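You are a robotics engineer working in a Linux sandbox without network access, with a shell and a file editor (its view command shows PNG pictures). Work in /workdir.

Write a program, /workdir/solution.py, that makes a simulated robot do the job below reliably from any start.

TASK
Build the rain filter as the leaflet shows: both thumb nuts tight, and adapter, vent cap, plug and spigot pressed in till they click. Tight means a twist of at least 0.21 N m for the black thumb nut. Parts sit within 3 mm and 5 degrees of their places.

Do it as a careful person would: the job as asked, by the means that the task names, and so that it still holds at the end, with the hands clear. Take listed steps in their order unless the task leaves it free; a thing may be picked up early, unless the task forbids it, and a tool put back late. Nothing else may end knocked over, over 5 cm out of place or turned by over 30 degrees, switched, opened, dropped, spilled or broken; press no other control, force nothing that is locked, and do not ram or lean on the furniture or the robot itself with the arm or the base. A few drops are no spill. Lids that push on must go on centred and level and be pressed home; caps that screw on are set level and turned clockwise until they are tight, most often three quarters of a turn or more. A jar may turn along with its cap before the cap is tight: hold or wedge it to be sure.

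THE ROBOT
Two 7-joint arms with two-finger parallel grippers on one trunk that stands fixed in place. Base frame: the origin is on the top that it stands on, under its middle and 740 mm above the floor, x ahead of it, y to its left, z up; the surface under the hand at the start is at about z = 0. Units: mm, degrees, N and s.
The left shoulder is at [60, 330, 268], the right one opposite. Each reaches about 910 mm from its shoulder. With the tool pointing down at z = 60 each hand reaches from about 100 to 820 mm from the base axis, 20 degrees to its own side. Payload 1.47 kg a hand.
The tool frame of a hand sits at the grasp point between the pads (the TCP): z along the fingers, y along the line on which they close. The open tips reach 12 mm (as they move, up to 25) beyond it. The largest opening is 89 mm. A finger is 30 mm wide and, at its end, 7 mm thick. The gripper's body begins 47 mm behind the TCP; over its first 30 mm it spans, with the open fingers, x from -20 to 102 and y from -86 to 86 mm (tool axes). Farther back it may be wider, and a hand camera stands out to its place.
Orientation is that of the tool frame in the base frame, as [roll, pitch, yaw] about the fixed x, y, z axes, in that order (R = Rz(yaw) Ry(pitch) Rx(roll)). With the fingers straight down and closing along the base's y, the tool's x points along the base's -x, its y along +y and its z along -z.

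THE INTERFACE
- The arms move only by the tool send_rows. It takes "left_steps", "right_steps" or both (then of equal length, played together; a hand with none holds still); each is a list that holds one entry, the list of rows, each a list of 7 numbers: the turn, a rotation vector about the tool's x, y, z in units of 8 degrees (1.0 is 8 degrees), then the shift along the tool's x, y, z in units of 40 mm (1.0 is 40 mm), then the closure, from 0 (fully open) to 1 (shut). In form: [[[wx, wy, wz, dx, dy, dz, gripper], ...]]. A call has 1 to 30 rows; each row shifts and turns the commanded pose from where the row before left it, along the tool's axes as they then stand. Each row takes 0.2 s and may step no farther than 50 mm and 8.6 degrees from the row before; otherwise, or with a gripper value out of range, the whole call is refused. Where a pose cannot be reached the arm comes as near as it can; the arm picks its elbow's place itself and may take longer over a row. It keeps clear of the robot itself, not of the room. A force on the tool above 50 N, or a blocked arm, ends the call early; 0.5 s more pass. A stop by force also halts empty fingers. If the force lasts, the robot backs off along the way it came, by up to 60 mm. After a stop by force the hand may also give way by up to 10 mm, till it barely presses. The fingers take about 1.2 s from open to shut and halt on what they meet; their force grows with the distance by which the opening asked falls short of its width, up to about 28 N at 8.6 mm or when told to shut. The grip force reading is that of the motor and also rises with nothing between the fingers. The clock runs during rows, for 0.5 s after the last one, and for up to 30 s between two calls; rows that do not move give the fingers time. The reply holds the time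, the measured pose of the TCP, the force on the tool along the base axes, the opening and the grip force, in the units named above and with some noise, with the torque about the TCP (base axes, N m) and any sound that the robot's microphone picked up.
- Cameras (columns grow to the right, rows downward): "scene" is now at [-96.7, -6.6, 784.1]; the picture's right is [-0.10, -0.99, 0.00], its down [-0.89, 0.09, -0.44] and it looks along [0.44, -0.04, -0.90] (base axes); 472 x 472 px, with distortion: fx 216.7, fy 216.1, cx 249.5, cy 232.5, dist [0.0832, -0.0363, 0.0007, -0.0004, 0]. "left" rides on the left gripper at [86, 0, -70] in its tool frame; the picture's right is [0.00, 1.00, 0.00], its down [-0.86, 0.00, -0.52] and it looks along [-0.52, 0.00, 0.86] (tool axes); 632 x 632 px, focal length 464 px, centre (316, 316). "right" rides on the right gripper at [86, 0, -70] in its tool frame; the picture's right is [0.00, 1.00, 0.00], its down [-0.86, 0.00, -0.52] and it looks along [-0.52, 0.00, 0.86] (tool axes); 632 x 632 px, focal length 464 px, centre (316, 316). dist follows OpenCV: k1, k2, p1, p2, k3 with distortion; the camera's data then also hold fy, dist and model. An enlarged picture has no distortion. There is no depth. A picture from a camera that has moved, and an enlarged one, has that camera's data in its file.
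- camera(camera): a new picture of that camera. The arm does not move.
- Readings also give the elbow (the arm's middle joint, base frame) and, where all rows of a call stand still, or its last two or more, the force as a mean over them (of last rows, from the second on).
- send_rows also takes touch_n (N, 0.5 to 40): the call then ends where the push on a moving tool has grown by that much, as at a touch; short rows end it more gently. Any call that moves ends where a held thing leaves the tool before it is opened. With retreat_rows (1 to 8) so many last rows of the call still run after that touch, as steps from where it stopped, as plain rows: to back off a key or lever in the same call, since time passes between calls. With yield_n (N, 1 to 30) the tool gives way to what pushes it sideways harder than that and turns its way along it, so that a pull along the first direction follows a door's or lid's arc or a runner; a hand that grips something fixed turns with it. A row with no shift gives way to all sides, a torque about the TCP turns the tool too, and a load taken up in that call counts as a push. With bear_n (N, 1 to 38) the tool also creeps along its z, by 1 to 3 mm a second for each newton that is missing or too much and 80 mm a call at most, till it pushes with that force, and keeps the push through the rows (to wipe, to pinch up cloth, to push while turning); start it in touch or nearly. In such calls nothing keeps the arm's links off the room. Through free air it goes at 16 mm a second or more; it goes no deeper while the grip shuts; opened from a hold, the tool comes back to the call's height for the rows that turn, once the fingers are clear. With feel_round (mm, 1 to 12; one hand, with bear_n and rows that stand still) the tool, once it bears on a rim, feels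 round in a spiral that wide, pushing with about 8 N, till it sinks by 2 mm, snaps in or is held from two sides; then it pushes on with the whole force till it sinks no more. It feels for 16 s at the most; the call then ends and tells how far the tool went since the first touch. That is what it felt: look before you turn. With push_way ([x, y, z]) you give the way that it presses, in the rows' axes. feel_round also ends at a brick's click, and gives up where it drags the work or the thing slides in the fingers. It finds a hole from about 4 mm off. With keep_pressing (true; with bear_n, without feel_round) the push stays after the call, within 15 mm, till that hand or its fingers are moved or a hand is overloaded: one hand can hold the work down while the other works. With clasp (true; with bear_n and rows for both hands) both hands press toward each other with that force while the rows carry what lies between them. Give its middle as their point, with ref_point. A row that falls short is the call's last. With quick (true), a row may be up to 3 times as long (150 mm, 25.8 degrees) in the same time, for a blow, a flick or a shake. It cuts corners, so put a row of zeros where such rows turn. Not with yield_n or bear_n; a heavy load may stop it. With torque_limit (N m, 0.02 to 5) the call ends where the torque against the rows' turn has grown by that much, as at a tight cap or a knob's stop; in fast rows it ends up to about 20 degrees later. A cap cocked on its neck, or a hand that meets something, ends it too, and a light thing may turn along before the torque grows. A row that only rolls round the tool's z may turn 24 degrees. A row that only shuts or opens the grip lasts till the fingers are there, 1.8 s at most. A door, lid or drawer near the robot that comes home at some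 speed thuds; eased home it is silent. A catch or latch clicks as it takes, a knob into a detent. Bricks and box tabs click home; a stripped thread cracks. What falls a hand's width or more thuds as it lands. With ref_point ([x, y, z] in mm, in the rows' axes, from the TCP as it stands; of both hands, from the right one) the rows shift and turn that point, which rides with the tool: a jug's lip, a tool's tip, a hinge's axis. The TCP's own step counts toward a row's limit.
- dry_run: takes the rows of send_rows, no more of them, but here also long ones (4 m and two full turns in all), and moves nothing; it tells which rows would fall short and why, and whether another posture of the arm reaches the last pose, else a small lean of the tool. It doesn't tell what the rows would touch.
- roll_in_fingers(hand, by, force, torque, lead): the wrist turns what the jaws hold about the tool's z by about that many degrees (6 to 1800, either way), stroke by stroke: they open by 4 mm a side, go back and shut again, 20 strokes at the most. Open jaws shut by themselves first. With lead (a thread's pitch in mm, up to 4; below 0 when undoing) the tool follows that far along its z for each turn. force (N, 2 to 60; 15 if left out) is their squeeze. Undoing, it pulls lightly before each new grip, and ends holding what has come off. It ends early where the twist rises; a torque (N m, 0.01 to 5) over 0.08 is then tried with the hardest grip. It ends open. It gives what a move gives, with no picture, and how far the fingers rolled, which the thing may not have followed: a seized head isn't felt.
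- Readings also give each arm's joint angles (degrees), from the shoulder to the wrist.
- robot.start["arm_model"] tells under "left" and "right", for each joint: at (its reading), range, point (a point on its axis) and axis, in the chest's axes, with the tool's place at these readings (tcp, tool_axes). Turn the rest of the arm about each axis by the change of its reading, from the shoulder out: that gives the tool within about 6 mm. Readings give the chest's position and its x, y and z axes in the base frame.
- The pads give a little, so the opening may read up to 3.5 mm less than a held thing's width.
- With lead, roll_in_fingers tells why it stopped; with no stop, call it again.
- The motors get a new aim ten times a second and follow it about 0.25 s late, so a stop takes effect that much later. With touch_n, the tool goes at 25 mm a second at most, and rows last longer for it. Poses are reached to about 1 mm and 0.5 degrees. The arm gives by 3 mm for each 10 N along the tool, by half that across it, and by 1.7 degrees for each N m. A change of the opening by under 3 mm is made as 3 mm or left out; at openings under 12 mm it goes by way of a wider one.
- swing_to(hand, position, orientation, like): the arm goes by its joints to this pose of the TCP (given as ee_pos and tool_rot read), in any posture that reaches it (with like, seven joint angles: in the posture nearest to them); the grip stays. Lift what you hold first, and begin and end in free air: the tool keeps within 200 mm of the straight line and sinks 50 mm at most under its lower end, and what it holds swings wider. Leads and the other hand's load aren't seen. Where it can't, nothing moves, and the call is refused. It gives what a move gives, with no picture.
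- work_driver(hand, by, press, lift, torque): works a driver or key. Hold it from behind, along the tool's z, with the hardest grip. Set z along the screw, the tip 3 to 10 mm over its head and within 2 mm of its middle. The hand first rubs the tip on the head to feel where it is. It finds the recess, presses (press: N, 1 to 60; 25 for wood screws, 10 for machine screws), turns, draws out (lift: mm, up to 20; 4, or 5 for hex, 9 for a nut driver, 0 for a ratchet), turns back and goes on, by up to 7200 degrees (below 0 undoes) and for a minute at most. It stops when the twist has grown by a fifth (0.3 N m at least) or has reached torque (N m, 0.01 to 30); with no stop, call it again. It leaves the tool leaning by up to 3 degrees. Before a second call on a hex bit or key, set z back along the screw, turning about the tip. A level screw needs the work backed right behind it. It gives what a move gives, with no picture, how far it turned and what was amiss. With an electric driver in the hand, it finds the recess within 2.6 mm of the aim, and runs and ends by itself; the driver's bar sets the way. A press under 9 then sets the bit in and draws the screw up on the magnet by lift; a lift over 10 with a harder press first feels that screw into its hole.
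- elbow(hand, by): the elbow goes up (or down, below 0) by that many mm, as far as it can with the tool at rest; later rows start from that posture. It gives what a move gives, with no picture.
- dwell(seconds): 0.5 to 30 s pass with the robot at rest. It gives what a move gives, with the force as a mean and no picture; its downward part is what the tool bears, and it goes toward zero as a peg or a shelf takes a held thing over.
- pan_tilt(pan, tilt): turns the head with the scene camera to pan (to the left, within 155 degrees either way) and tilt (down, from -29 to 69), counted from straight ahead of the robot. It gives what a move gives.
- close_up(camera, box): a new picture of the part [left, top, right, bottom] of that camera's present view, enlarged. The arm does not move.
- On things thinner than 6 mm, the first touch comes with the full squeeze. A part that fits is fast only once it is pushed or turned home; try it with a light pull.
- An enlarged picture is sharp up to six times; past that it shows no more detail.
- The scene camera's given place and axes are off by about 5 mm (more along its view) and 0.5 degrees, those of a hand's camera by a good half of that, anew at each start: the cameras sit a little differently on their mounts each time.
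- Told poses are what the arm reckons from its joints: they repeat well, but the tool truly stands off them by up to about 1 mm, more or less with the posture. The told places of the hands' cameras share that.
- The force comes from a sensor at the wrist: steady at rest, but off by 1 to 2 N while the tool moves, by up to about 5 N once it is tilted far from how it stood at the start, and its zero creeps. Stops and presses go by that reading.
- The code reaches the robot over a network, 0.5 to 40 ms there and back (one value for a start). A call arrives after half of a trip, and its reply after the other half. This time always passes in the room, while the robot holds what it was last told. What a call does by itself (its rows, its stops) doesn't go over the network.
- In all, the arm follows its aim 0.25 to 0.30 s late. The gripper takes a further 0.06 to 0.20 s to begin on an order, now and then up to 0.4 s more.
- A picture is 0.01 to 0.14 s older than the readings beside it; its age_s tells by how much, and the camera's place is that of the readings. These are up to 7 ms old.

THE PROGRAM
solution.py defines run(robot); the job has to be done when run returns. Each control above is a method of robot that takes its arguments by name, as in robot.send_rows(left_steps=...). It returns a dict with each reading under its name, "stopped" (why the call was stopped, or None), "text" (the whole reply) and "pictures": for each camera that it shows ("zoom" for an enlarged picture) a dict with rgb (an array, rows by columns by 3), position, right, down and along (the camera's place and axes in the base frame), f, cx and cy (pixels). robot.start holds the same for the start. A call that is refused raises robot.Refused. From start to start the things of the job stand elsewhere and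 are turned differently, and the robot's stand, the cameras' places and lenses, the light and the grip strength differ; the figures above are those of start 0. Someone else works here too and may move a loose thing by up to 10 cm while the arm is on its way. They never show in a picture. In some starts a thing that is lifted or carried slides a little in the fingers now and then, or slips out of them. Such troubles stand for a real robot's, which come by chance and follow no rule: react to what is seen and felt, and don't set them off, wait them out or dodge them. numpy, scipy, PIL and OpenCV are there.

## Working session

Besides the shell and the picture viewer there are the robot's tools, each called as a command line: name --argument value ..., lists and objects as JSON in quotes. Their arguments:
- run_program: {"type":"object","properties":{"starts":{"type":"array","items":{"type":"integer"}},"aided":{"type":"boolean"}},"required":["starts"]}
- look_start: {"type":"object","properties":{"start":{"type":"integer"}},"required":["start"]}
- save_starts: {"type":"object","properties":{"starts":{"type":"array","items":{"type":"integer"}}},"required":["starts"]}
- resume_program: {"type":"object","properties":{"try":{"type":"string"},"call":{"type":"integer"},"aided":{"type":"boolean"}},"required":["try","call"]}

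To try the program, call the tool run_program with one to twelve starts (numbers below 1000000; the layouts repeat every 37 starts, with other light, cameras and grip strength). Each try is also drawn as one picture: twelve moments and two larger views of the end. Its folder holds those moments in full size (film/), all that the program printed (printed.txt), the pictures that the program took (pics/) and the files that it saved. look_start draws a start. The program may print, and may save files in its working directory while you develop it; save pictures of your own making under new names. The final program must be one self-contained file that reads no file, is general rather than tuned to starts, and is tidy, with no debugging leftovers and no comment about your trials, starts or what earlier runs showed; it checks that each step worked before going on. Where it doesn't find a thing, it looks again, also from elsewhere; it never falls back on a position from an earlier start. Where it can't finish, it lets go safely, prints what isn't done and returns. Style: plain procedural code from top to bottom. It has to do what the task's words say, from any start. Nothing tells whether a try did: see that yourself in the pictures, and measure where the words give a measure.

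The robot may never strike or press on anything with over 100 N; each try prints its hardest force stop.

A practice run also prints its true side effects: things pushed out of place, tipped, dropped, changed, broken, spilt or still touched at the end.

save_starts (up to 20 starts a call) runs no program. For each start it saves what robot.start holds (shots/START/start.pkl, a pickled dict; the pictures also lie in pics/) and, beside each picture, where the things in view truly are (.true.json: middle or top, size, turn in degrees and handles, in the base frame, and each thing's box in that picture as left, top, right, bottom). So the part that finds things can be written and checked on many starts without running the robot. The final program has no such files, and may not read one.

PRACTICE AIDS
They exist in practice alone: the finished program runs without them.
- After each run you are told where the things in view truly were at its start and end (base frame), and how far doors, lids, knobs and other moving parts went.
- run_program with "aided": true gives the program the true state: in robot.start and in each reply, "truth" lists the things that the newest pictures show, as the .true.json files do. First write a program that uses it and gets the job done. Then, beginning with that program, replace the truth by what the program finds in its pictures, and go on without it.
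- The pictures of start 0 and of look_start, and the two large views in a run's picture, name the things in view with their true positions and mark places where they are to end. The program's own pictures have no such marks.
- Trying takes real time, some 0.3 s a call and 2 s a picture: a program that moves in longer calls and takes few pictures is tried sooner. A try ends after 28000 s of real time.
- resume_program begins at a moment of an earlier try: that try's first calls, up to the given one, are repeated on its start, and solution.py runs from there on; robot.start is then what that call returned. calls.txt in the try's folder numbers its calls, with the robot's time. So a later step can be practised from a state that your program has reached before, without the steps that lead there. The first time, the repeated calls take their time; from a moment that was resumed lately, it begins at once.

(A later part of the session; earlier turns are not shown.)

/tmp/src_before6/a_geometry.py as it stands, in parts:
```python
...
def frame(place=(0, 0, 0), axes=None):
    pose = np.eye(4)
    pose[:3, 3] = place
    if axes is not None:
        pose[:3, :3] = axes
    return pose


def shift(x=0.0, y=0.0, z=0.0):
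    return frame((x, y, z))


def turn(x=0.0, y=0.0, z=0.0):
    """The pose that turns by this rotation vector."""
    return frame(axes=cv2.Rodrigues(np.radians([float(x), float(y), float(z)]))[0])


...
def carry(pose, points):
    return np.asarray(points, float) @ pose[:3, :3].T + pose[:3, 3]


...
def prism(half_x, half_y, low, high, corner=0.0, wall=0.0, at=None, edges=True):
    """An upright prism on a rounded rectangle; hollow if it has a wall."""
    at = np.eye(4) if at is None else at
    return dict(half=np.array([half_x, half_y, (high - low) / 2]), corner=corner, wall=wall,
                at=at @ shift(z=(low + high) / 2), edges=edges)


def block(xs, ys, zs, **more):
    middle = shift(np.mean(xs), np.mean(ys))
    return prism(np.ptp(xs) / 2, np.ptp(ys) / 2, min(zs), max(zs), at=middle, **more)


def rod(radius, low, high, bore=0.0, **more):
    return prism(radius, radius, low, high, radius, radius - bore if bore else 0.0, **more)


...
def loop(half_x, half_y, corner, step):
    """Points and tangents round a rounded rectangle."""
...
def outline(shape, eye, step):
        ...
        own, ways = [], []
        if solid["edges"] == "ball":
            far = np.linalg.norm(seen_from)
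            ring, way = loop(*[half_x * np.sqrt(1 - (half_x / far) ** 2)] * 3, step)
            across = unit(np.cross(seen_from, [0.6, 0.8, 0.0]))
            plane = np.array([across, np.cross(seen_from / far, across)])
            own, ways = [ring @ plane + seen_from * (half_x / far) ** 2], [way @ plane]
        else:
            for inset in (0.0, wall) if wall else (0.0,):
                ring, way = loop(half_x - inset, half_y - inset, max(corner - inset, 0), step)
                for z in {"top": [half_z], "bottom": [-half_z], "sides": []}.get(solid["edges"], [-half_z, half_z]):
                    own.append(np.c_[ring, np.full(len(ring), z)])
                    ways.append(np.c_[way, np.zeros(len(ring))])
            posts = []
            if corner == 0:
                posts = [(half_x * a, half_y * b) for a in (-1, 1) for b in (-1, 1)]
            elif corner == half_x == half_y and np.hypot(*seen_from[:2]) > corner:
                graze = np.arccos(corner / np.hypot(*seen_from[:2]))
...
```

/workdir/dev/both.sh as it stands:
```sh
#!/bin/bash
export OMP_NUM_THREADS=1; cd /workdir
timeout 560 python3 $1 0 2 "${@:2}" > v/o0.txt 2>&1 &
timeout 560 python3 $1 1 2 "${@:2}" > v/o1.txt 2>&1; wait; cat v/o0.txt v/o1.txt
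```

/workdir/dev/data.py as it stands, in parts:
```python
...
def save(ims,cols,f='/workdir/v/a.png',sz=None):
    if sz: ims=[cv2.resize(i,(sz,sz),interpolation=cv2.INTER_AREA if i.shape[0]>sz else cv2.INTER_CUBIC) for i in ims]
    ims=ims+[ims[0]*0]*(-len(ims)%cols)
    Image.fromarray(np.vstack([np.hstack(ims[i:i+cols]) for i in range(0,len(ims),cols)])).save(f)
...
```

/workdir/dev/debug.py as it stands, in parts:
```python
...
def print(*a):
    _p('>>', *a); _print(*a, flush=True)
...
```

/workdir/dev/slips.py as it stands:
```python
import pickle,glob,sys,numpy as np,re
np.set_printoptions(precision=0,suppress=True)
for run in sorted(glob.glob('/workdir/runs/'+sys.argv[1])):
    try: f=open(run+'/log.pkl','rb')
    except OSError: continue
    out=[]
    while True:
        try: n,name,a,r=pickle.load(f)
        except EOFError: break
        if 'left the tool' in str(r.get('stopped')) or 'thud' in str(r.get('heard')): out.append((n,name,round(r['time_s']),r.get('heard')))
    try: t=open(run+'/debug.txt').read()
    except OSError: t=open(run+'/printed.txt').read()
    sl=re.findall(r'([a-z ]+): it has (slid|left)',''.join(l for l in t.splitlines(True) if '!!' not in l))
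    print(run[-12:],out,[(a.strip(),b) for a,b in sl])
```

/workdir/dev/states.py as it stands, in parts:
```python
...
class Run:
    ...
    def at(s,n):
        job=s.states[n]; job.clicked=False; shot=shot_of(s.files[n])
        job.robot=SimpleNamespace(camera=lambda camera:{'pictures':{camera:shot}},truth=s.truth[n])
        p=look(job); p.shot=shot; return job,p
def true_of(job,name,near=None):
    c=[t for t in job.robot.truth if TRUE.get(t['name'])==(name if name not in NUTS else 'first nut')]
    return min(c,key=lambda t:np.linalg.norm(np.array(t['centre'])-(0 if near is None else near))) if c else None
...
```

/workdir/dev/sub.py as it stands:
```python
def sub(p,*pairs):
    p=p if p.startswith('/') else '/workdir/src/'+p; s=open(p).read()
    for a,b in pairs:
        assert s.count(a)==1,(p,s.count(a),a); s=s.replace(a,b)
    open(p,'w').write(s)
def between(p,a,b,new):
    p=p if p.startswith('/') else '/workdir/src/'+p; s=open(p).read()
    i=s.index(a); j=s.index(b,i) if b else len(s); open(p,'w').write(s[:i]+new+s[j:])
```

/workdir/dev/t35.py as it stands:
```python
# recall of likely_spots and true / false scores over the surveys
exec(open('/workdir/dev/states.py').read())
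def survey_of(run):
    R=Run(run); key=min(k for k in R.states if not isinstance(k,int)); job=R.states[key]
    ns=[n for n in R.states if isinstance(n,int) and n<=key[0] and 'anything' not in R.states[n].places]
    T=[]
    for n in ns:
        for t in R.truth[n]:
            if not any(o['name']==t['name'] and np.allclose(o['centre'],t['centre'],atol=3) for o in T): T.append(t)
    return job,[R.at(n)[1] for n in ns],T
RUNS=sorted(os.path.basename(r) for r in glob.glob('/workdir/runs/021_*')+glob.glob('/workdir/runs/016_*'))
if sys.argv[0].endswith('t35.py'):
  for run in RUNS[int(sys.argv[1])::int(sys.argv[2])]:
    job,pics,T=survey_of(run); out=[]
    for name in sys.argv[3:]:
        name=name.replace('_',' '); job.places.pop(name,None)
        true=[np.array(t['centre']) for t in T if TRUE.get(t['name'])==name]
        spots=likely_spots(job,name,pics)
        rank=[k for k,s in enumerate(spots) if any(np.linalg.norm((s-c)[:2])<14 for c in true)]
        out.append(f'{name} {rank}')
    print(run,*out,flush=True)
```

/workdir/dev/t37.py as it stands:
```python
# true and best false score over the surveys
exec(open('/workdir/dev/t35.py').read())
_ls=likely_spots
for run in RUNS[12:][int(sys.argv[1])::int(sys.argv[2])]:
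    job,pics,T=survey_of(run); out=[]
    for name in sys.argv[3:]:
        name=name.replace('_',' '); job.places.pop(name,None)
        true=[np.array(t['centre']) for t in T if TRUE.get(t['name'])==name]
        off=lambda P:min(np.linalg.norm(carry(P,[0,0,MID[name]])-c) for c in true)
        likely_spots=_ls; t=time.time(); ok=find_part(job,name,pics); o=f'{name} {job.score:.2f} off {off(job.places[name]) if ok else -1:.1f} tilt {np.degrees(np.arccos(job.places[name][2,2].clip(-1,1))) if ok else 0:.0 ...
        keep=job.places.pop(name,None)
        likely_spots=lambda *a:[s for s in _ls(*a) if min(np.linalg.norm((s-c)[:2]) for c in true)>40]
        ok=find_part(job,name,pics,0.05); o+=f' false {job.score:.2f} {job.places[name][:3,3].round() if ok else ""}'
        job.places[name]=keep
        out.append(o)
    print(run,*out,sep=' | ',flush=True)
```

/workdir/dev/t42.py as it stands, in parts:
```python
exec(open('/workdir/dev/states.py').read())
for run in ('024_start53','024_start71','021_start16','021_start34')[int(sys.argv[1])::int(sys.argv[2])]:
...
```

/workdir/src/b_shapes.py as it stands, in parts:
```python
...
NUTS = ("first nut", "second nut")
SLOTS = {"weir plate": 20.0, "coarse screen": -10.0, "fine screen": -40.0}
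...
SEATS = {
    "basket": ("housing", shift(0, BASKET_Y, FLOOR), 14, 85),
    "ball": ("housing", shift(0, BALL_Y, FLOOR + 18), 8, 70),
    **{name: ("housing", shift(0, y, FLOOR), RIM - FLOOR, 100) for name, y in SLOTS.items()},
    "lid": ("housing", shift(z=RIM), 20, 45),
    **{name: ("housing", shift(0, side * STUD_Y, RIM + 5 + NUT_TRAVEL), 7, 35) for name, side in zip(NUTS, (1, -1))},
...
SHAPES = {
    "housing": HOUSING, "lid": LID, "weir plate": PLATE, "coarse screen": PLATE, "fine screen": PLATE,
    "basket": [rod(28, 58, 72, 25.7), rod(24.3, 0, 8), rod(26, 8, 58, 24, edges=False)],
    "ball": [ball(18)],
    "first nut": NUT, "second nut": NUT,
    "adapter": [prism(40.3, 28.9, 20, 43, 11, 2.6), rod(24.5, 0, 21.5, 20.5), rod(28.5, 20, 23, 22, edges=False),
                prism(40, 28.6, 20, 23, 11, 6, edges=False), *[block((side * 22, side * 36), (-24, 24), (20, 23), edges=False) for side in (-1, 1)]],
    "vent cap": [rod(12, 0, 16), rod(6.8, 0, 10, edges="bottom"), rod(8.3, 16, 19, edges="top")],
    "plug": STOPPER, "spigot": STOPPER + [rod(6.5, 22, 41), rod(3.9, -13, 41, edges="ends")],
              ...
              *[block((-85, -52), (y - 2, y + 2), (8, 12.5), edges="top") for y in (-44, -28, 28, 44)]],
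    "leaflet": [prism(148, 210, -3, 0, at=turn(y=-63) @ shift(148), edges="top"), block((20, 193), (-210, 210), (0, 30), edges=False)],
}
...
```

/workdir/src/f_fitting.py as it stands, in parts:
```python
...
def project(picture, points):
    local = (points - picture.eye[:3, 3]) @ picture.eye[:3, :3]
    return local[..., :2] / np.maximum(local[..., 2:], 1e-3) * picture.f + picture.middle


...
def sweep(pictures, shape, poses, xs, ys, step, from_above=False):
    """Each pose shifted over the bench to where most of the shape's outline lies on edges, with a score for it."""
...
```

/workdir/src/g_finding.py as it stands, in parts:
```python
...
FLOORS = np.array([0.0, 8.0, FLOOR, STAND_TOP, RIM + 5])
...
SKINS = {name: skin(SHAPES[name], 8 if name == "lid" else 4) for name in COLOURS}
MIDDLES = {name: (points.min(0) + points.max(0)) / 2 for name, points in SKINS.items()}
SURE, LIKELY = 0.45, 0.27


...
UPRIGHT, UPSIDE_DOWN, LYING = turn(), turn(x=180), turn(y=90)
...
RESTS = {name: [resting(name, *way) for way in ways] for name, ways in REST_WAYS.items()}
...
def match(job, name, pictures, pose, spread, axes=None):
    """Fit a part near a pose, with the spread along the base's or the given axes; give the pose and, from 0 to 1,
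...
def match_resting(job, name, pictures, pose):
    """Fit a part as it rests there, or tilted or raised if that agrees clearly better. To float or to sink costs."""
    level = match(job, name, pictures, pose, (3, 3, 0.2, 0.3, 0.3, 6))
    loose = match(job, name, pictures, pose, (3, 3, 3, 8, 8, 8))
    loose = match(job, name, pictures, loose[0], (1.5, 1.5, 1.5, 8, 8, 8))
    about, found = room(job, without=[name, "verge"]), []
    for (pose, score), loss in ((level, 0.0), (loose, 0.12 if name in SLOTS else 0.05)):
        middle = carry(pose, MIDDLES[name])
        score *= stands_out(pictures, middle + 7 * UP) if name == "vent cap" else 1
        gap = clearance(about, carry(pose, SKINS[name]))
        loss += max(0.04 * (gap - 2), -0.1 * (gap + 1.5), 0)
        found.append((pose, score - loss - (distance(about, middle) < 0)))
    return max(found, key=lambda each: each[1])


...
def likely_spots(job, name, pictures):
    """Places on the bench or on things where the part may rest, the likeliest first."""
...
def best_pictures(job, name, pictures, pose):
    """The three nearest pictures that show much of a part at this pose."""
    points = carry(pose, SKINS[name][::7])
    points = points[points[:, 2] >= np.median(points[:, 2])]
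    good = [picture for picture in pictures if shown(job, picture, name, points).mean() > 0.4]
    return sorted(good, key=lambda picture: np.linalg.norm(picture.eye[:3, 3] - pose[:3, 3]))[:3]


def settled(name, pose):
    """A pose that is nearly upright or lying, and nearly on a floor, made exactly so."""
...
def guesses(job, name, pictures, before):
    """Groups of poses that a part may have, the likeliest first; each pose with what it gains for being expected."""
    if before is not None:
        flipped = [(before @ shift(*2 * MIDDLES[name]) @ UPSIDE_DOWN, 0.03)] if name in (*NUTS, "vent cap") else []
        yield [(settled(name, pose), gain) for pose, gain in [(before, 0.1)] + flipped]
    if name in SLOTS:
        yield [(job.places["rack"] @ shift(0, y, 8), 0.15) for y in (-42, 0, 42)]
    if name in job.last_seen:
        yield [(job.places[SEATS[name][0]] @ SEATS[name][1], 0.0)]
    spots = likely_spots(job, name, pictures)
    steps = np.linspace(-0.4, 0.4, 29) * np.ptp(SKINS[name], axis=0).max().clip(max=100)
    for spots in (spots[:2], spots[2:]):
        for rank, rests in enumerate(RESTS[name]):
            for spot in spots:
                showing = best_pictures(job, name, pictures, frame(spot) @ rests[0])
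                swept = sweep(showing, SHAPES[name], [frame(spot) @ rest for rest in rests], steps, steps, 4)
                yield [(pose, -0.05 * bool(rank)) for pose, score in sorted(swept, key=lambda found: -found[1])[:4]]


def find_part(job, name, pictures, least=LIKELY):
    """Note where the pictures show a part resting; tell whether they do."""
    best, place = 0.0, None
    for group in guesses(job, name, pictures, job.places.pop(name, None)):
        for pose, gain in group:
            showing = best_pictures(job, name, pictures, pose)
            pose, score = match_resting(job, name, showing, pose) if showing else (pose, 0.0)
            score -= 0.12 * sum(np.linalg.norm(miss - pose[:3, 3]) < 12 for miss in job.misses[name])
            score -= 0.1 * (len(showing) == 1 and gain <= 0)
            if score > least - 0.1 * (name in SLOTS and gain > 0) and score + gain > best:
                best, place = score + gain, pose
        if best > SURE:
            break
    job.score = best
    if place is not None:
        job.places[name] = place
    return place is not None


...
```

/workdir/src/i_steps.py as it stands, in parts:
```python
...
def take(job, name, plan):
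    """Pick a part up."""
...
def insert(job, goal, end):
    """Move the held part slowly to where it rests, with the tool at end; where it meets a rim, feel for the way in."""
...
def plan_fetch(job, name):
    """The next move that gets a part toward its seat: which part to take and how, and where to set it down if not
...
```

View /workdir/v/a.png

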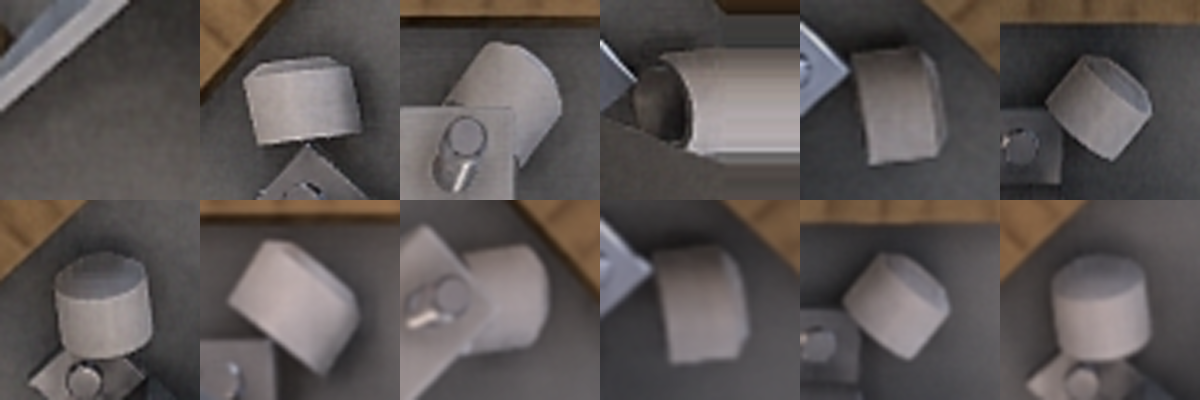

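```bash
cd /workdir && python3 - <<'E'
exec(open('dev/sub.py').read())
sub('g_finding.py',
('''    loose = match(job, name, pictures, pose, (3, 3, 3, 8, 8, 8))
''','''    if level[1] < 0.1:
        return level[0], 0.0
    loose = match(job, name, pictures, pose, (3, 3, 3, 8, 8, 8))
'''),
('''    for spots in (spots[:2], spots[2:]):
''','''    for spots, tries in ((spots[:1], 24 if name in SQUAT else 4), (spots[1:2], 12 if name in SQUAT else 4), (spots[2:], 4)):
'''),
('key=lambda found: -found[1])[:4]]','key=lambda found: -found[1])[:tries]]'),
('if name in (*NUTS, "vent cap") else []','if name in SQUAT else []'),
('SURE, LIKELY = 0.45, 0.27\n','SQUAT = (*NUTS, "vent cap")  # these look much the same however they lie\nSURE, LIKELY = 0.45, 0.27\n'),
('        if best > SURE:\n','        if best > SURE + 0.17 * (name == "vent cap"):\n'),
)
E
dev/both.sh dev/t44.py
```

```text
024_start64 survey 0.70 off 1.1 axis [-0.6 -0.8  0. ] 142.0 12
   given [0.6 0.8 0. ] 0.62
   given [-0.6 -0.8  0. ] 0.74
(469,) 0.56 off 0.7 axis [-0.6 -0.8 -0. ] 7 given [np.float64(0.66), np.float64(0.71)]
(469, 471) 0.63 off 0.7 axis [-0.6 -0.8 -0. ] 7 given [np.float64(0.63), np.float64(0.68)]
(475,) 0.38 off 1.7 axis [ 0.  -0.4  0.9] 11 given [np.float64(0.67), np.float64(0.67)]
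(475, 477) 0.38 off 2.1 axis [ 0.  -0.4  0.9] 23 given [np.float64(0.64), np.float64(0.66)]
(492, 496) 0.67 off 3.4 axis [ 0.6  0.8 -0. ] 5 given [np.float64(0.72), np.float64(0.84)]
(500,) 0.83 off 3.7 axis [0.6 0.8 0. ] 0 given [np.float64(0.73), np.float64(0.74)]
(500, 502) 0.80 off 3.5 axis [0.6 0.8 0. ] 1 given [np.float64(0.7), np.float64(0.71)]
(526,) 0.90 off 0.9 axis [-1.  0.  0.] 0 given [np.float64(0.73), np.float64(0.87)]
(526, 528) 0.83 off 0.7 axis [-1.  0.  0.] 1 given [np.float64(0.61), np.float64(0.8)]
021_start27 survey 0.64 off 0.9 axis [-0.6 -0.8 -0. ] 142.0 12
   given [0.6 0.8 0. ] 0.6
   given [-0.6 -0.8  0. ] 0.7
```

```bash
cd /workdir && python3 - <<'E'
exec(open('dev/sub.py').read())
between('g_finding.py','def guesses','def find_fixture','''def guesses(job, name, pictures, before):
    """Groups of poses that a part may have, the likeliest first; each pose with what it gains for being expected."""
    if before is not None:
        yield [(settled(name, before), 0.1)]
    if name in SLOTS:
        yield [(job.places["rack"] @ shift(0, y, 8), 0.15) for y in (-42, 0, 42)]
    if name in job.last_seen:
        yield [(job.places[SEATS[name][0]] @ SEATS[name][1], 0.0)]
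    spots = likely_spots(job, name, pictures)
    if before is not None:
        points = carry(before, SKINS[name])
        spots.insert(0, np.array([*points.mean(0)[:2], FLOORS[np.abs(FLOORS - points[:, 2].min()).argmin()]]))
    steps = np.linspace(-0.4, 0.4, 29) * np.ptp(SKINS[name], axis=0).max().clip(max=100)
    for spots, tries in ((spots[:1], 24), (spots[1:2], 12), (spots[2:], 4)):
        for rank, rests in enumerate(RESTS[name]):
            for spot in spots:
                showing = best_pictures(job, name, pictures, frame(spot) @ rests[0])
                swept = sweep(showing, SHAPES[name], [frame(spot) @ rest for rest in rests], steps, steps, 4)
                swept = sorted(swept, key=lambda found: -found[1])[:tries if name in SQUAT else 4]
                yield [(pose, -0.05 * bool(rank)) for pose, score in swept]


def rate(job, name, pictures, pose, gain):
    """A part fitted near a guessed pose, with its score."""
    showing = best_pictures(job, name, pictures, pose)
    pose, score = match_resting(job, name, showing, pose) if showing else (pose, 0.0)
    score -= 0.12 * sum(np.linalg.norm(miss - pose[:3, 3]) < 12 for miss in job.misses[name])
    score -= 0.1 * (len(showing) == 1 and gain <= 0)
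    return SimpleNamespace(pose=pose, gain=gain, score=score, worth=score + gain)


def find_part(job, name, pictures, least=LIKELY):
    """Note where the pictures show a part resting; tell whether they do."""
    best = None
    for group in guesses(job, name, pictures, job.places.pop(name, None)):
        for found in (rate(job, name, pictures, *guess) for guess in group):
            if found.score > least - 0.1 * (name in SLOTS and found.gain > 0) and (not best or found.worth > best.worth):
                best = found
        if best and best.worth > SURE + 0.17 * (name == "vent cap"):
            break
    if best and name in SQUAT:
        flipped = settled(name, best.pose @ shift(*2 * MIDDLES[name]) @ UPSIDE_DOWN)
        best = max(best, rate(job, name, pictures, flipped, max(best.gain - 0.07, -0.05)), key=lambda found: found.worth)
    job.score = best.worth if best else 0
    if best:
        job.places[name] = best.pose
    return bool(best)


''')
E
dev/both.sh dev/t44.py; sed -i "s/RUNS=sorted.*/RUNS=sorted(os.path.basename(r) for r in glob.glob('\/workdir\/runs\/021_*')+glob.glob('\/workdir\/runs\/024_*'))/" dev/t35.py; sed -i 's/RUNS\[12:\]/RUNS/' dev/t37.py
```

```text
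024_start64 survey 0.70 off 1.1 axis [-0.6 -0.8  0. ] 142.0 13
   given [0.6 0.8 0. ] 0.62
   given [-0.6 -0.8  0. ] 0.74
(469,) 0.56 off 0.7 axis [-0.6 -0.8 -0. ] 9 given [np.float64(0.66), np.float64(0.71)]
(469, 471) 0.63 off 0.7 axis [-0.6 -0.8 -0. ] 9 given [np.float64(0.63), np.float64(0.68)]
(475,) 0.53 off 3.1 axis [0.6 0.8 0. ] 12 given [np.float64(0.67), np.float64(0.67)]
(475, 477) 0.61 off 0.5 axis [-0.6 -0.8 -0. ] 27 given [np.float64(0.64), np.float64(0.66)]
(492, 496) 0.67 off 3.4 axis [ 0.6  0.8 -0. ] 7 given [np.float64(0.72), np.float64(0.84)]
(500,) 0.83 off 3.7 axis [0.6 0.8 0. ] 0 given [np.float64(0.73), np.float64(0.74)]
(500, 502) 0.80 off 3.5 axis [0.6 0.8 0. ] 1 given [np.float64(0.7), np.float64(0.71)]
(526,) 0.90 off 0.9 axis [-1.  0.  0.] 0 given [np.float64(0.73), np.float64(0.87)]
(526, 528) 0.83 off 0.7 axis [-1.  0.  0.] 1 given [np.float64(0.61), np.float64(0.8)]
021_start27 survey 0.64 off 0.9 axis [-0.6 -0.8 -0. ] 142.0 13
   given [0.6 0.8 0. ] 0.6
   given [-0.6 -0.8  0. ] 0.7
```

```bash
cd /workdir && sed -i 's/timeout 560/timeout ${T:-560}/' dev/both.sh && dev/both.sh dev/t37.py vent_cap
```

```text
021_start0 | vent cap 0.64 off 1.0 tilt 0 6s false 0.18 [261. 114.  11.]
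021_start16 | vent cap 0.60 off 0.7 tilt 0 28s false 0.37 [248. 705.  11.]
021_start2 | vent cap 0.55 off 1.1 tilt 0 27s false 0.26 [259.   0.   2.]
021_start25 | vent cap 0.55 off 1.5 tilt 0 33s false 0.39 [ 271. -199.   14.]
021_start3 | vent cap 0.55 off 1.6 tilt 24 34s false 0.35 [273. 102.  14.]
021_start34 | vent cap 0.58 off 1.0 tilt 0 17s false 0.32 [144. 687.  12.]
024_start37 | vent cap 0.00 off -1.0 tilt 0 28s false 0.19 [264. 107.   6.]
024_start42 | vent cap 0.49 off 2.0 tilt 0 27s false 0.20 [ 265. -217.   14.]
024_start45 | vent cap 0.60 off 1.6 tilt 0 32s false 0.30 [272. 202.  13.]
024_start47 | vent cap 0.64 off 1.0 tilt 0 1s false 0.26 [565.  56.  12.]
024_start49 | vent cap 0.51 off 2.0 tilt 180 31s false 0.23 [272. 150.  14.]
021_start1 | vent cap 0.65 off 1.4 tilt 0 1s false 0.17 [260.  93.  12.]
021_start19 | vent cap 0.59 off 1.3 tilt 21 27s false 0.15 [259. 313.  11.]
021_start21 | vent cap 0.61 off 0.7 tilt 20 28s false 0.13 [262.  44.  12.]
021_start27 | vent cap 0.64 off 0.9 tilt 90 13s false 0.23 [262. 313.  12.]
021_start33 | vent cap 0.63 off 1.1 tilt 0 1s false 0.43 [ 521. -371.   12.]
021_start7 | vent cap 0.60 off 0.5 tilt 0 33s false 0.35 [254.  13.  14.]
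024_start41 | vent cap 0.62 off 0.6 tilt 0 1s false 0.17 [299. 270.   0.]
024_start43 | vent cap 0.51 off 1.0 tilt 180 27s false 0.18 [249.  -2.  14.]
024_start46 | vent cap 0.60 off 0.8 tilt 0 32s false 0.18 [261. 194.  12.]
024_start48 | vent cap 0.50 off 2.2 tilt 0 28s false 0.39 [546. 172.  12.]
024_start53 | vent cap 0.58 off 0.9 tilt 0 25s false 0.11 [260. 601.   0.]
024_start71 | vent cap 0.49 off 1.6 tilt 0 21s false 0.34 [529. 523.  10.]
```

```bash
cd /workdir && cat > dev/t40.py <<'E'
exec(open('/workdir/dev/states.py').read())
R=Run('024_start64'); ims=[]
for n in [k for k in R.states if isinstance(k,int) and 545<k<600][:8]:
    job,p=R.at(n); t=true_of(job,'vent cap')
    if not t: continue
    u,v=project(p,np.array(t['centre'],float)); s=int(28*p.f/np.linalg.norm(p.eye[:3,3]-t['centre']))
    im=cv2.getRectSubPix(p.shot['rgb'],(2*s,2*s),(float(u),float(v))); im=cv2.resize(im,(300,300),interpolation=cv2.INTER_CUBIC)
    cv2.putText(im,str(n),(3,14),0,0.5,(255,255,0)); ims.append(im); print(n,t['centre'],t['tilt'],t['yaw'],p.eye[:3,3])
for run in ('024_start49','024_start43'):
  R=Run(run)
  k0=[k for k in R.states if not isinstance(k,int) and k[1]=='vent cap'][0][0]
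  for n in [k for k in R.states if isinstance(k,int) and k0<k][:2]:
    job,p=R.at(n); t=true_of(job,'vent cap')
    u,v=project(p,np.array(t['centre'],float)); s=int(28*p.f/np.linalg.norm(p.eye[:3,3]-t['centre']))
    ims.append(cv2.resize(cv2.getRectSubPix(p.shot['rgb'],(2*s,2*s),(float(u),float(v))),(300,300),interpolation=cv2.INTER_CUBIC))
save(ims,4)
E
OMP_NUM_THREADS=1 python3 dev/t40.py
```

```text
546 [261.0, 58.0, 139.0] 177 165.0 [318.9 -38.8 117.6]
563 [261.0, 58.0, 122.0] 180 165.0 [344.9 -85.7 120.1]
567 [261.0, 58.0, 122.0] 180 165.0 [191.6  57.8 353.4]
574 [261.0, 58.0, 122.0] 180 165.0 [302.3 -11.9 243.8]
581 [261.0, 58.0, 122.0] 180 165.0 [301.9 -11.2 273.7]
585 [261.0, 58.0, 122.0] 180 165.0 [319.1   1.9 243.9]
590 [261.0, 57.0, 122.0] 180 165.0 [318.4   2.6 273.1]
594 [261.0, 57.0, 122.0] 180 165.0 [282.5 -20.  243.8]
```

View /workdir/v/a.png

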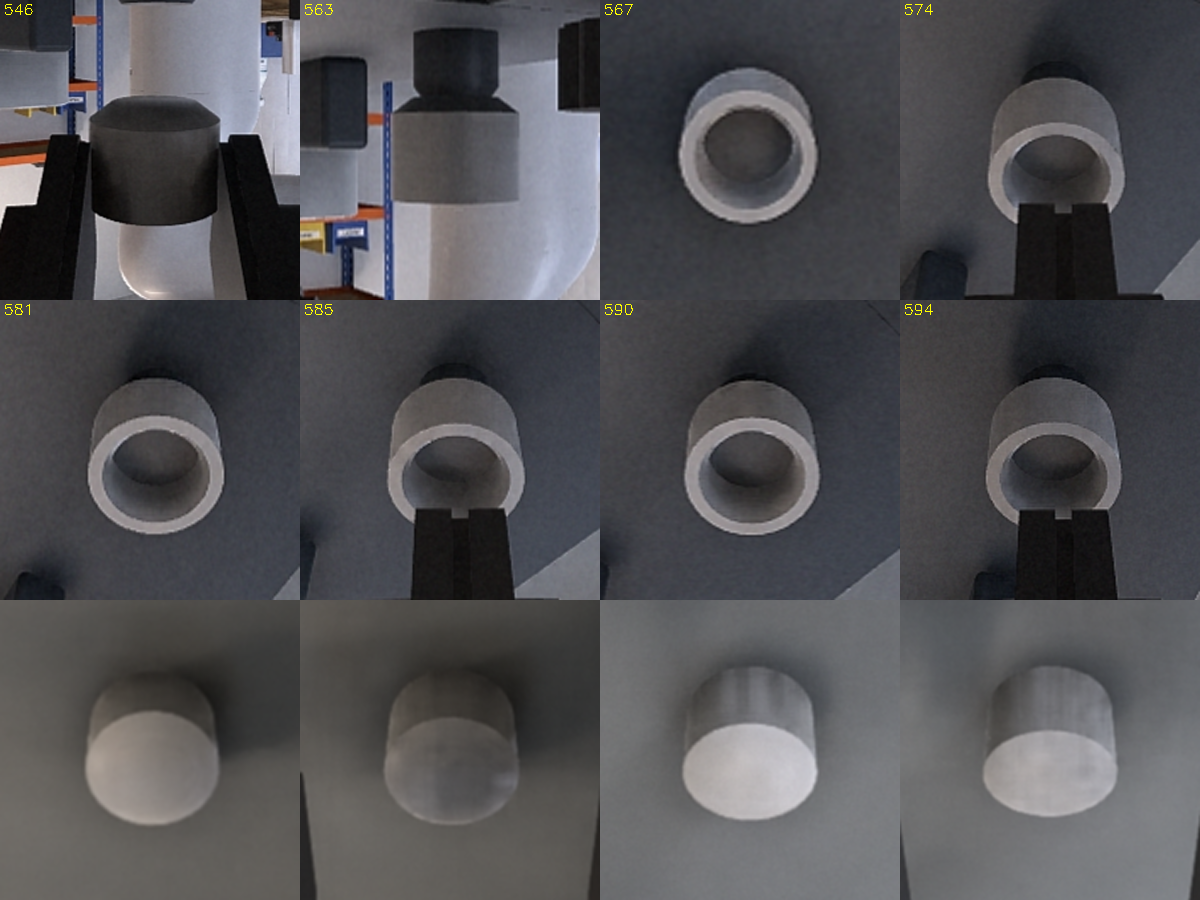

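```bash
cd /workdir && python3 - <<'E'
exec(open('dev/sub.py').read())
sub('b_shapes.py',('rod(6.8, 0, 10, edges="bottom"), rod(8.3, 16, 19, edges="top")]','rod(9.6, 0, 10, edges="bottom"), rod(8.3, 16, 19, edges="dome")]'))
sub('a_geometry.py',('''        else:
            for inset in''','''        elif solid["edges"] == "dome":
            ring, way = loop(half_x, half_y, corner, step / 2)
            points_up = seen_from[2] > half_z
            skyline = (((seen_from[:2] - ring) * ring).sum(1) * 0.8 / corner + seen_from[2] - half_z > 0) != points_up
            own, ways = [np.c_[ring, np.full(len(ring), half_z)][skyline]], [np.c_[way, np.zeros(len(ring))][skyline]]
        else:
            for inset in'''))
sub('a_geometry.py',('''            points_up = seen_from[2] > half_z
            skyline = (((seen_from[:2] - ring) * ring).sum(1) * 0.8 / corner + seen_from[2] - half_z > 0) != points_up
''','''            above = seen_from[2] - half_z
            skyline = (((seen_from[:2] - ring) * ring).sum(1) * 0.8 / corner + above) * above < 0
'''))
E
dev/both.sh dev/t44.py; dev/both.sh dev/t37.py vent_cap
```

```text
024_start64 survey 0.72 off 1.1 axis [-0.6 -0.8  0. ] 142.0 13
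   given [0.6 0.8 0. ] 0.63
   given [-0.6 -0.8  0. ] 0.76
(469,) 0.67 off 0.7 axis [-0.6 -0.8 -0. ] 3 given [np.float64(0.61), np.float64(0.82)]
(469, 471) 0.73 off 0.7 axis [-0.6 -0.8 -0. ] 9 given [np.float64(0.58), np.float64(0.78)]
(475,) 0.65 off 0.6 axis [-0.6 -0.8 -0. ] 3 given [np.float64(0.61), np.float64(0.79)]
(475, 477) 0.66 off 0.5 axis [-0.6 -0.8 -0. ] 9 given [np.float64(0.59), np.float64(0.76)]
(492, 496) 0.69 off 1.7 axis [-0.6 -0.8 -0. ] 7 given [np.float64(0.66), np.float64(0.86)]
(500,) 0.78 off 3.7 axis [0.6 0.8 0. ] 0 given [np.float64(0.68), np.float64(0.87)]
(500, 502) 0.77 off 1.3 axis [-0.6 -0.8 -0. ] 1 given [np.float64(0.66), np.float64(0.86)]
(526,) 0.90 off 0.9 axis [-1.  0.  0.] 0 given [np.float64(0.71), np.float64(0.88)]
(526, 528) 0.85 off 0.7 axis [-1.  0.  0.] 1 given [np.float64(0.55), np.float64(0.83)]
021_start27 survey 0.66 off 0.9 axis [-0.6 -0.8  0. ] 142.0 13
   given [0.6 0.8 0. ] 0.61
   given [-0.6 -0.8  0. ] 0.73
021_start0 | vent cap 0.80 off 1.0 tilt 0 6s false 0.18 [261. 114.  12.]
021_start16 | vent cap 0.81 off 0.7 tilt 0 1s false 0.31 [248. 704.  12.]
021_start2 | vent cap 0.73 off 1.1 tilt 0 1s false 0.18 [261.  -6.  12.]
021_start25 | vent cap 0.67 off 1.4 tilt 0 1s false 0.36 [ 480. -500.   12.]
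021_start3 | vent cap 0.74 off 1.6 tilt 22 1s false 0.21 [261.  94.  12.]
021_start34 | vent cap 0.71 off 0.7 tilt 10 1s false 0.31 [137. 683.  12.]
024_start37 | vent cap 0.31 off 347.1 tilt 7 18s false 0.31 [260.  99.   3.]
024_start42 | vent cap 0.65 off 2.0 tilt 0 1s false 0.14 [260. 101.  -0.]
024_start45 | vent cap 0.79 off 1.6 tilt 0 1s false 0.35 [262. 214.  13.]
024_start47 | vent cap 0.86 off 2.0 tilt 1 1s false 0.26 [259.  99.   3.]
024_start49 | vent cap 0.62 off 1.8 tilt 0 1s false 0.13 [261. 150.   0.]
024_start64 | vent cap 0.72 off 1.1 tilt 90 11s false 0.13 [264. 206.  20.]
021_start1 | vent cap 0.85 off 1.4 tilt 0 1s false 0.23 [268. 101.  22.]
021_start19 | vent cap 0.79 off 1.3 tilt 21 1s false 0.18 [252. 301.  12.]
021_start21 | vent cap 0.80 off 0.6 tilt 20 2s false 0.20 [262.  43.  12.]
021_start27 | vent cap 0.66 off 0.9 tilt 90 9s false 0.13 [253. 301.  12.]
021_start33 | vent cap 0.85 off 1.1 tilt 0 1s false 0.44 [ 520. -368.   12.]
021_start7 | vent cap 0.79 off 0.5 tilt 0 1s false 0.38 [253.  13.  14.]
024_start41 | vent cap 0.78 off 0.6 tilt 0 1s false 0.24 [262. 203.  25.]
024_start43 | vent cap 0.64 off 2.4 tilt 0 1s false 0.24 [266.  -1.  13.]
024_start46 | vent cap 0.72 off 0.8 tilt 0 1s false 0.25 [260. 193.  12.]
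024_start48 | vent cap 0.66 off 2.4 tilt 0 1s false 0.54 [566. 154.  12.]
024_start53 | vent cap 0.79 off 0.8 tilt 0 1s false 0.24 [260. 600.   2.]
024_start71 | vent cap 0.59 off 1.7 tilt 0 18s false 0.39 [548. 521.  12.]
```

```bash
cd /workdir && python3 - <<'E'
exec(open('dev/sub.py').read())
sub('b_shapes.py',('''    "leaflet": [prism(148, 210, -3, 0, at=turn(y=-63) @ shift(148), edges="top"), block((20, 193), (-210, 210), (0, 30), edges=False)],''',
'''    "leaflet": [prism(148, 210, -40, 0, at=turn(y=-63) @ shift(148), edges="top"),
                block((20, 193), (-210, 210), (0, 30), edges=False)],'''))
sub('g_finding.py',('''    best = None
    for group in guesses(job, name, pictures, job.places.pop(name, None)):
        for found in (rate(job, name, pictures, *guess) for guess in group):
            if found.score > least - 0.1 * (name in SLOTS and found.gain > 0) and (not best or found.worth > best.worth):
                best = found
        if best and best.worth > SURE + 0.17 * (name == "vent cap"):
''','''    best, plain = None, 0.15 * (name == "vent cap")  # many things resemble the plain cap
    for group in guesses(job, name, pictures, job.places.pop(name, None)):
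        for found in (rate(job, name, pictures, *guess) for guess in group):
            enough = least + plain if found.gain <= 0 else least - 0.1 * (name in SLOTS)
            if found.score > enough and (not best or found.worth > best.worth):
                best = found
        if best and best.worth > SURE + plain:
'''))
E
cat > dev/t46.py <<'E'
exec(open('/workdir/dev/states.py').read())
R=Run('024_start45'); job=R.at(497)[0]; pics=[R.at(n)[1] for n in (493,497)]; job=R.at(497)[0]
print(find_part(job,'vent cap',pics,0.4),job.score,job.places['vent cap'][:3,3])
m,p,s=plan_fetch(job,'vent cap'); print(p.take.hand,p.grip.lean,p.cost,s)
E
OMP_NUM_THREADS=1 python3 dev/t46.py; python3 dev/slips.py '024*'; sed -n '/MOUNT ball/,/MOUNT weir/p' runs/024_start41/debug.txt | cut -c1-150;  sed -n '/MOUNT first nut/,/MOUNT second/p;/MOUNT plug/,/MOUNT spi/p' runs/024_start49/debug.txt | cut -c1-150; sed -n '/MOUNT weir/,/MOUNT coarse/p' runs/024_start53/debug.txt | cut -c1-150
```

```text
True 0.8471567365406849 [ 339.3 -458.3    0. ]
right 0 3.383638339457334 None
/024_start37 [(500, 'send_rows', 776, None)] [('coarse screen', 'slid')]
/024_start41 [] [('ball', 'slid')]
/024_start42 [] []
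/024_start43 [] []
/024_start45 [] []
/024_start46 [] []
/024_start47 [(477, 'send_rows', 721, None)] []
/024_start48 [] []
/024_start49 [] []
/024_start53 [(134, 'send_rows', 179, None)] [('basket', 'slid'), ('first nut', 'slid')]
/024_start64 [] [('weir plate', 'slid'), ('vent cap', 'slid')]
/024_start71 [(472, 'send_rows', 714, None)] []
[95 141s] == MOUNT ball
[95 141s]   plan ball right lean 0 span 36 open 58 cost 4.1 staged False 1.2s
[100 149s]   find ball n=1 0.78 0.0s at [ 183.5 -332.4   17. ] err [-2.5 -0.4 -1. ] tilt 28/0
[102 150s]   find ball n=2 0.75 0.1s at [ 183.5 -332.4   17. ] err [-2.5 -0.4 -1. ] tilt 28/0
[104 153s]   feel short -0.2 F [0.5 0.4 0.1] 
[107 157s]   took w=35.7 at [ 183.5 -332.    87.8] err [-2.5  0.  -0.2] tilt 28/0
[110 160s]   !! check_hold: it has slid in the fingers
[110 160s]   !! put: it has slid in the fingers
[110 160s] >> ball: it has slid in the fingers
[110 160s]   !! put: this grip does not suit its place
[110 160s] >> ball: this grip does not suit its place
[113 164s]   hold [0.6 0.1 0. ] at [ 183.4 -332.5   55.2] err [-1.6 -0.5 -0.8] tilt 44/4
[115 165s]   hold [0.7 0.  0. ] at [ 183.1 -332.8   32.7] err [-1.9 -0.8 -0.3] tilt 44/4
[121 172s]   feel short 4.0 F [0.6 0.6 0.7] 
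[123 174s]   plan ball right lean 0 span 36 open 58 cost 3.7 staged False 0.6s
[126 177s]   find ball n=1 0.76 0.0s at [ 182.4 -332.5   17.5] err [-2.6  0.5 -0.5] tilt 36/4
[128 178s]   find ball n=2 0.68 0.1s at [ 182.7 -332.7   17.4] err [-2.3  0.3 -0.6] tilt 36/4
[131 183s]   feel short 0.6 F [0.3 0.6 0.4] 
[134 186s]   took w=36.0 at [ 182.6 -333.1   87.9] err [-2.4 -0.1 -0.1] tilt 37/4
[137 191s]   hold [0.6 0.1 0. ] at [259.7 -41.9 126.6] err [-0.3 -0.9 -1.4] tilt 8/33
[137 191s]   housing 0.85 [259.3  40.1   0. ] 0.13
[140 193s]   hold [0.6 0.3 0. ] at [259.7 -41.9  71.4] err [-0.3 -0.9 -1.6] tilt 8/33
[140 193s]   housing 0.71 [259.  40.   0.] 0.19
[146 200s]   feel short -0.7 F [ 0.4  0.5 -0.1] 
[149 202s]   housing 0.80 [259.2  40.2  -0.1] 0.13
[149 202s]   seat [0.7 1.1 0. ] at [259.4 -41.9  37.8] err [ 0.4 -0.9 -0.2] tilt 8/36
[149 202s] == MOUNT weir plate
[241 348s] == MOUNT first nut
[241 348s]   plan first nut left lean 0 span 29.4 open 51 cost 2.1 staged False 0.2s
[245 352s]   find first nut n=1 0.59 0.1s at [ 439.9 -176.4    8. ] err [ 0.9 -0.4  0. ] tilt 0/0
[248 355s]   find first nut n=2 0.58 0.2s at [ 439.5 -176.1    8.1] err [ 0.5 -0.1  0.1] tilt 0/0
[253 361s]   feel short 0.7 F [-0.3  0.4  0.3] 
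[256 365s]   took w=28.8 at [ 439.8 -175.3   78.9] err [-0.2  0.7 -0.1] tilt 1/0
[259 368s]   hold [0.5 0.1 0. ] at [260.3 127.2 150.6] err [-0.7  0.2 -0.4] tilt 0/1
[259 368s]   housing 0.53 [262.  -11.1   1.2] -0.02
[261 370s]   hold [0.5 0.  0. ] at [261.7 127.6 129.9] err [-0.3  0.6 -0.1] tilt 1/1
[261 370s]   housing 0.44 [262.3 -11.2   1.4] -0.03
[263 373s]   feel short 6.8 F [-0.5  0.5  1. ] 
[266 376s]   housing 0.47 [262.5 -11.4   1.3] 0.04
[269 381s]   housing 0.50 [261.3 -11.1   1.4] -0.05
[272 383s]   housing 0.49 [262.2 -11.1   1.1] 0.04
[272 383s]   !! check_seat: it does not sit in its place
[272 383s] >> first nut: it does not sit in its place
[272 383s]   search first nut
[278 389s]   find first nut n=2 0.51 0.5s at [532.7  89.2   8. ] err [-1.3  1.2 -0. ] tilt 0/0
[278 389s]   plan first nut left lean 0 span 29.4 open 51 cost 3.4 staged False 0.1s
[283 395s]   find first nut n=1 0.53 0.1s at [535.   88.9   8. ] err [ 1.   0.9 -0. ] tilt 0/0
[285 396s]   find first nut n=2 0.50 0.3s at [535.2  88.7   8. ] err [1.2 0.7 0. ] tilt 0/0
[290 403s]   feel short 0.6 F [-0.4  0.1  0.1] 
[293 406s]   took w=28.8 at [536.2  88.1  78.3] err [ 2.2  0.1 -0.7] tilt 1/0
[296 410s]   hold [0.5 0.  0.1] at [260.9 127.4 151.4] err [-0.1  1.4 -0.6] tilt 1/1
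[296 410s]   housing 0.51 [262.1 -10.9   1.1] 0.11
[298 411s]   hold [0.5 0.  0. ] at [260.8 128.2 129.9] err [-0.2  1.2 -0.1] tilt 1/1
[298 411s]   housing 0.46 [262.3 -10.8   1.3] 0.13
[304 418s]   feel short 10.5 F [-0.5  0.5  0.6] 
[309 427s]   housing 0.54 [262.3 -11.    1.3] 0.15
[309 427s]   seat [0.5 0.2 0.1] at [261.2 127.4 116.3] err [ 1.2 -0.6  1.3] tilt 0/0
[314 431s]   housing 0.49 [262.3 -11.2   1.2] 0.19
[315 434s]   feel short 0.3 F [-0.5  0.2  0.4] 
[364 541s]   housing 0.44 [262.6 -10.7   0.9] 0.33
[364 541s]   seat [0.4 0.7 0.2] at [261.1 127.6 108.5] err [ 1.1 -0.4  0.5] tilt 0/0
[364 541s] == MOUNT second nut
[515 784s] == MOUNT plug
[515 784s]   plan plug left lean 90 span 26 open 48 cost 7.7 staged False 1.5s
[525 804s]   find plug n=1 0.70 0.1s at [ 311.7 -284.1   20.9] err [ 0.7 -0.1 -0.1] tilt 90/90
[527 806s]   find plug n=2 0.68 0.2s at [ 311.9 -283.9   20.9] err [ 0.9  0.1 -0.1] tilt 90/90
[532 812s]   feel short -0.3 F [-0.5  0.7 -0.5] 
[535 816s]   took w=25.5 at [ 312.7 -284.    90.9] err [1.7 0.  0.9] tilt 89/90
[535 816s]   !! put: this grip does not suit its place
[535 816s] >> plug: this grip does not suit its place
[537 818s]   hold [0.6 0.1 0. ] at [ 312.7 -284.2   59.1] err [ 1.7 -0.2  0.1] tilt 89/90
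[539 819s]   hold [0.5 0.1 0. ] at [ 312.3 -284.1   36.1] err [ 1.3 -0.1  0.1] tilt 89/90
[541 822s]   feel short 4.5 F [-0.6  0.8  0.1] 
[543 825s]   plan plug left lean 80 span 26 open 48 cost 5.8 staged False 1.3s
[546 829s]   find plug n=1 0.75 0.1s at [ 311.  -282.4   20.9] err [ 1.  -0.4 -0.1] tilt 90/90
[550 832s]   find plug n=2 0.75 0.2s at [ 311.2 -282.1   20.9] err [ 1.2 -0.1 -0.1] tilt 90/90
[553 837s]   feel short -0.6 F [-0.3  0.6 -0.4] 
[556 840s]   took w=25.5 at [ 311.4 -282.1   91.5] err [ 1.4 -0.1  0.5] tilt 90/90
[564 850s]   hold [0.5 0.1 0. ] at [176.9  61.9  40.9] err [ 1.9 -1.1 -0.1] tilt 90/91
[564 850s]   housing 0.40 [261.9 -10.9   0.6] -0.07
[567 853s]   hold [0.5 0.1 0. ] at [176.9  60.7  41.8] err [ 1.9 -0.3 -0.2] tilt 90/91
[567 853s]   housing 0.42 [261.9 -10.7   0.6] -0.10
[573 860s]   feel short 3.5 F [-1.2 -0.1 -0.3] 
[575 862s]   PUSH clicked True F [-16.9  -2.    2.4] 
[578 867s] == MOUNT spigot
[119 163s] == MOUNT weir plate
[119 163s]   plan weir plate left lean -12 span 6 open 28 cost 4.4 staged False 0.3s
[124 168s]   find weir plate n=1 0.60 0.1s at [364.6 699.9  44. ] err [-0.4 -0.1 -0. ] tilt 0/0
[126 170s]   find weir plate n=2 0.62 0.2s at [364.9 699.9  43.9] err [-0.1 -0.1 -0.1] tilt 0/0
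[131 176s]   feel short -0.0 F [-0.4  0.3 -0.1] 
[134 179s]   !! take: the hand was stopped: stopped in row 5 (left hand): the held thing left the tool; the commanded pose is now the measured one
[134 179s] >> weir plate: the hand was stopped: stopped in row 5 (left hand): the held thing left the tool; the commanded pose is now the measured one
[135 181s]   search weir plate
[141 188s]   find weir plate n=2 0.65 0.3s at [364.3 699.7  44. ] err [ 0.3 -0.3  0. ] tilt 0/0
[141 188s]   plan weir plate left lean 0 span 6 open 28 cost 4.6 staged False 0.4s
[145 193s]   find weir plate n=1 0.64 0.1s at [364.7 699.6  44. ] err [ 0.7 -0.4  0. ] tilt 0/0
[147 194s]   find weir plate n=2 0.61 0.2s at [364.8 699.7  44. ] err [ 0.8 -0.3 -0. ] tilt 0/0
[152 201s]   feel short -0.8 F [0.1 0.3 0. ] 
[155 204s]   took w=6.1 at [364.7 698.8 114.2] err [-0.3 -0.2  0.2] tilt 1/0
[158 207s]   hold [0.6 0.  0.1] at [259.9 459.6 156. ] err [-0.1 -0.4  0. ] tilt 0/1
[158 207s]   housing 0.73 [260.3 439.9   0.1] -0.06
[160 208s]   hold [0.6 0.1 0.1] at [260.3 460.  138.4] err [ 0.3  0.  -0.6] tilt 0/1
[160 208s]   housing 0.72 [260.  440.    0.1] -0.04
[162 212s]   feel short 0.3 F [-0.2  0.3 -0.3] 
[163 218s]   feel short 6.5 F [-0.4  0.4  0.4] 
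[166 220s]   housing 0.70 [260.1 439.9   0.2] -0.01
[166 220s]   seat [0.5 0.1 0.1] at [260.  459.9  56.2] err [-1.  -0.1  0.2] tilt 0/0
[166 220s] == MOUNT coarse screen
```

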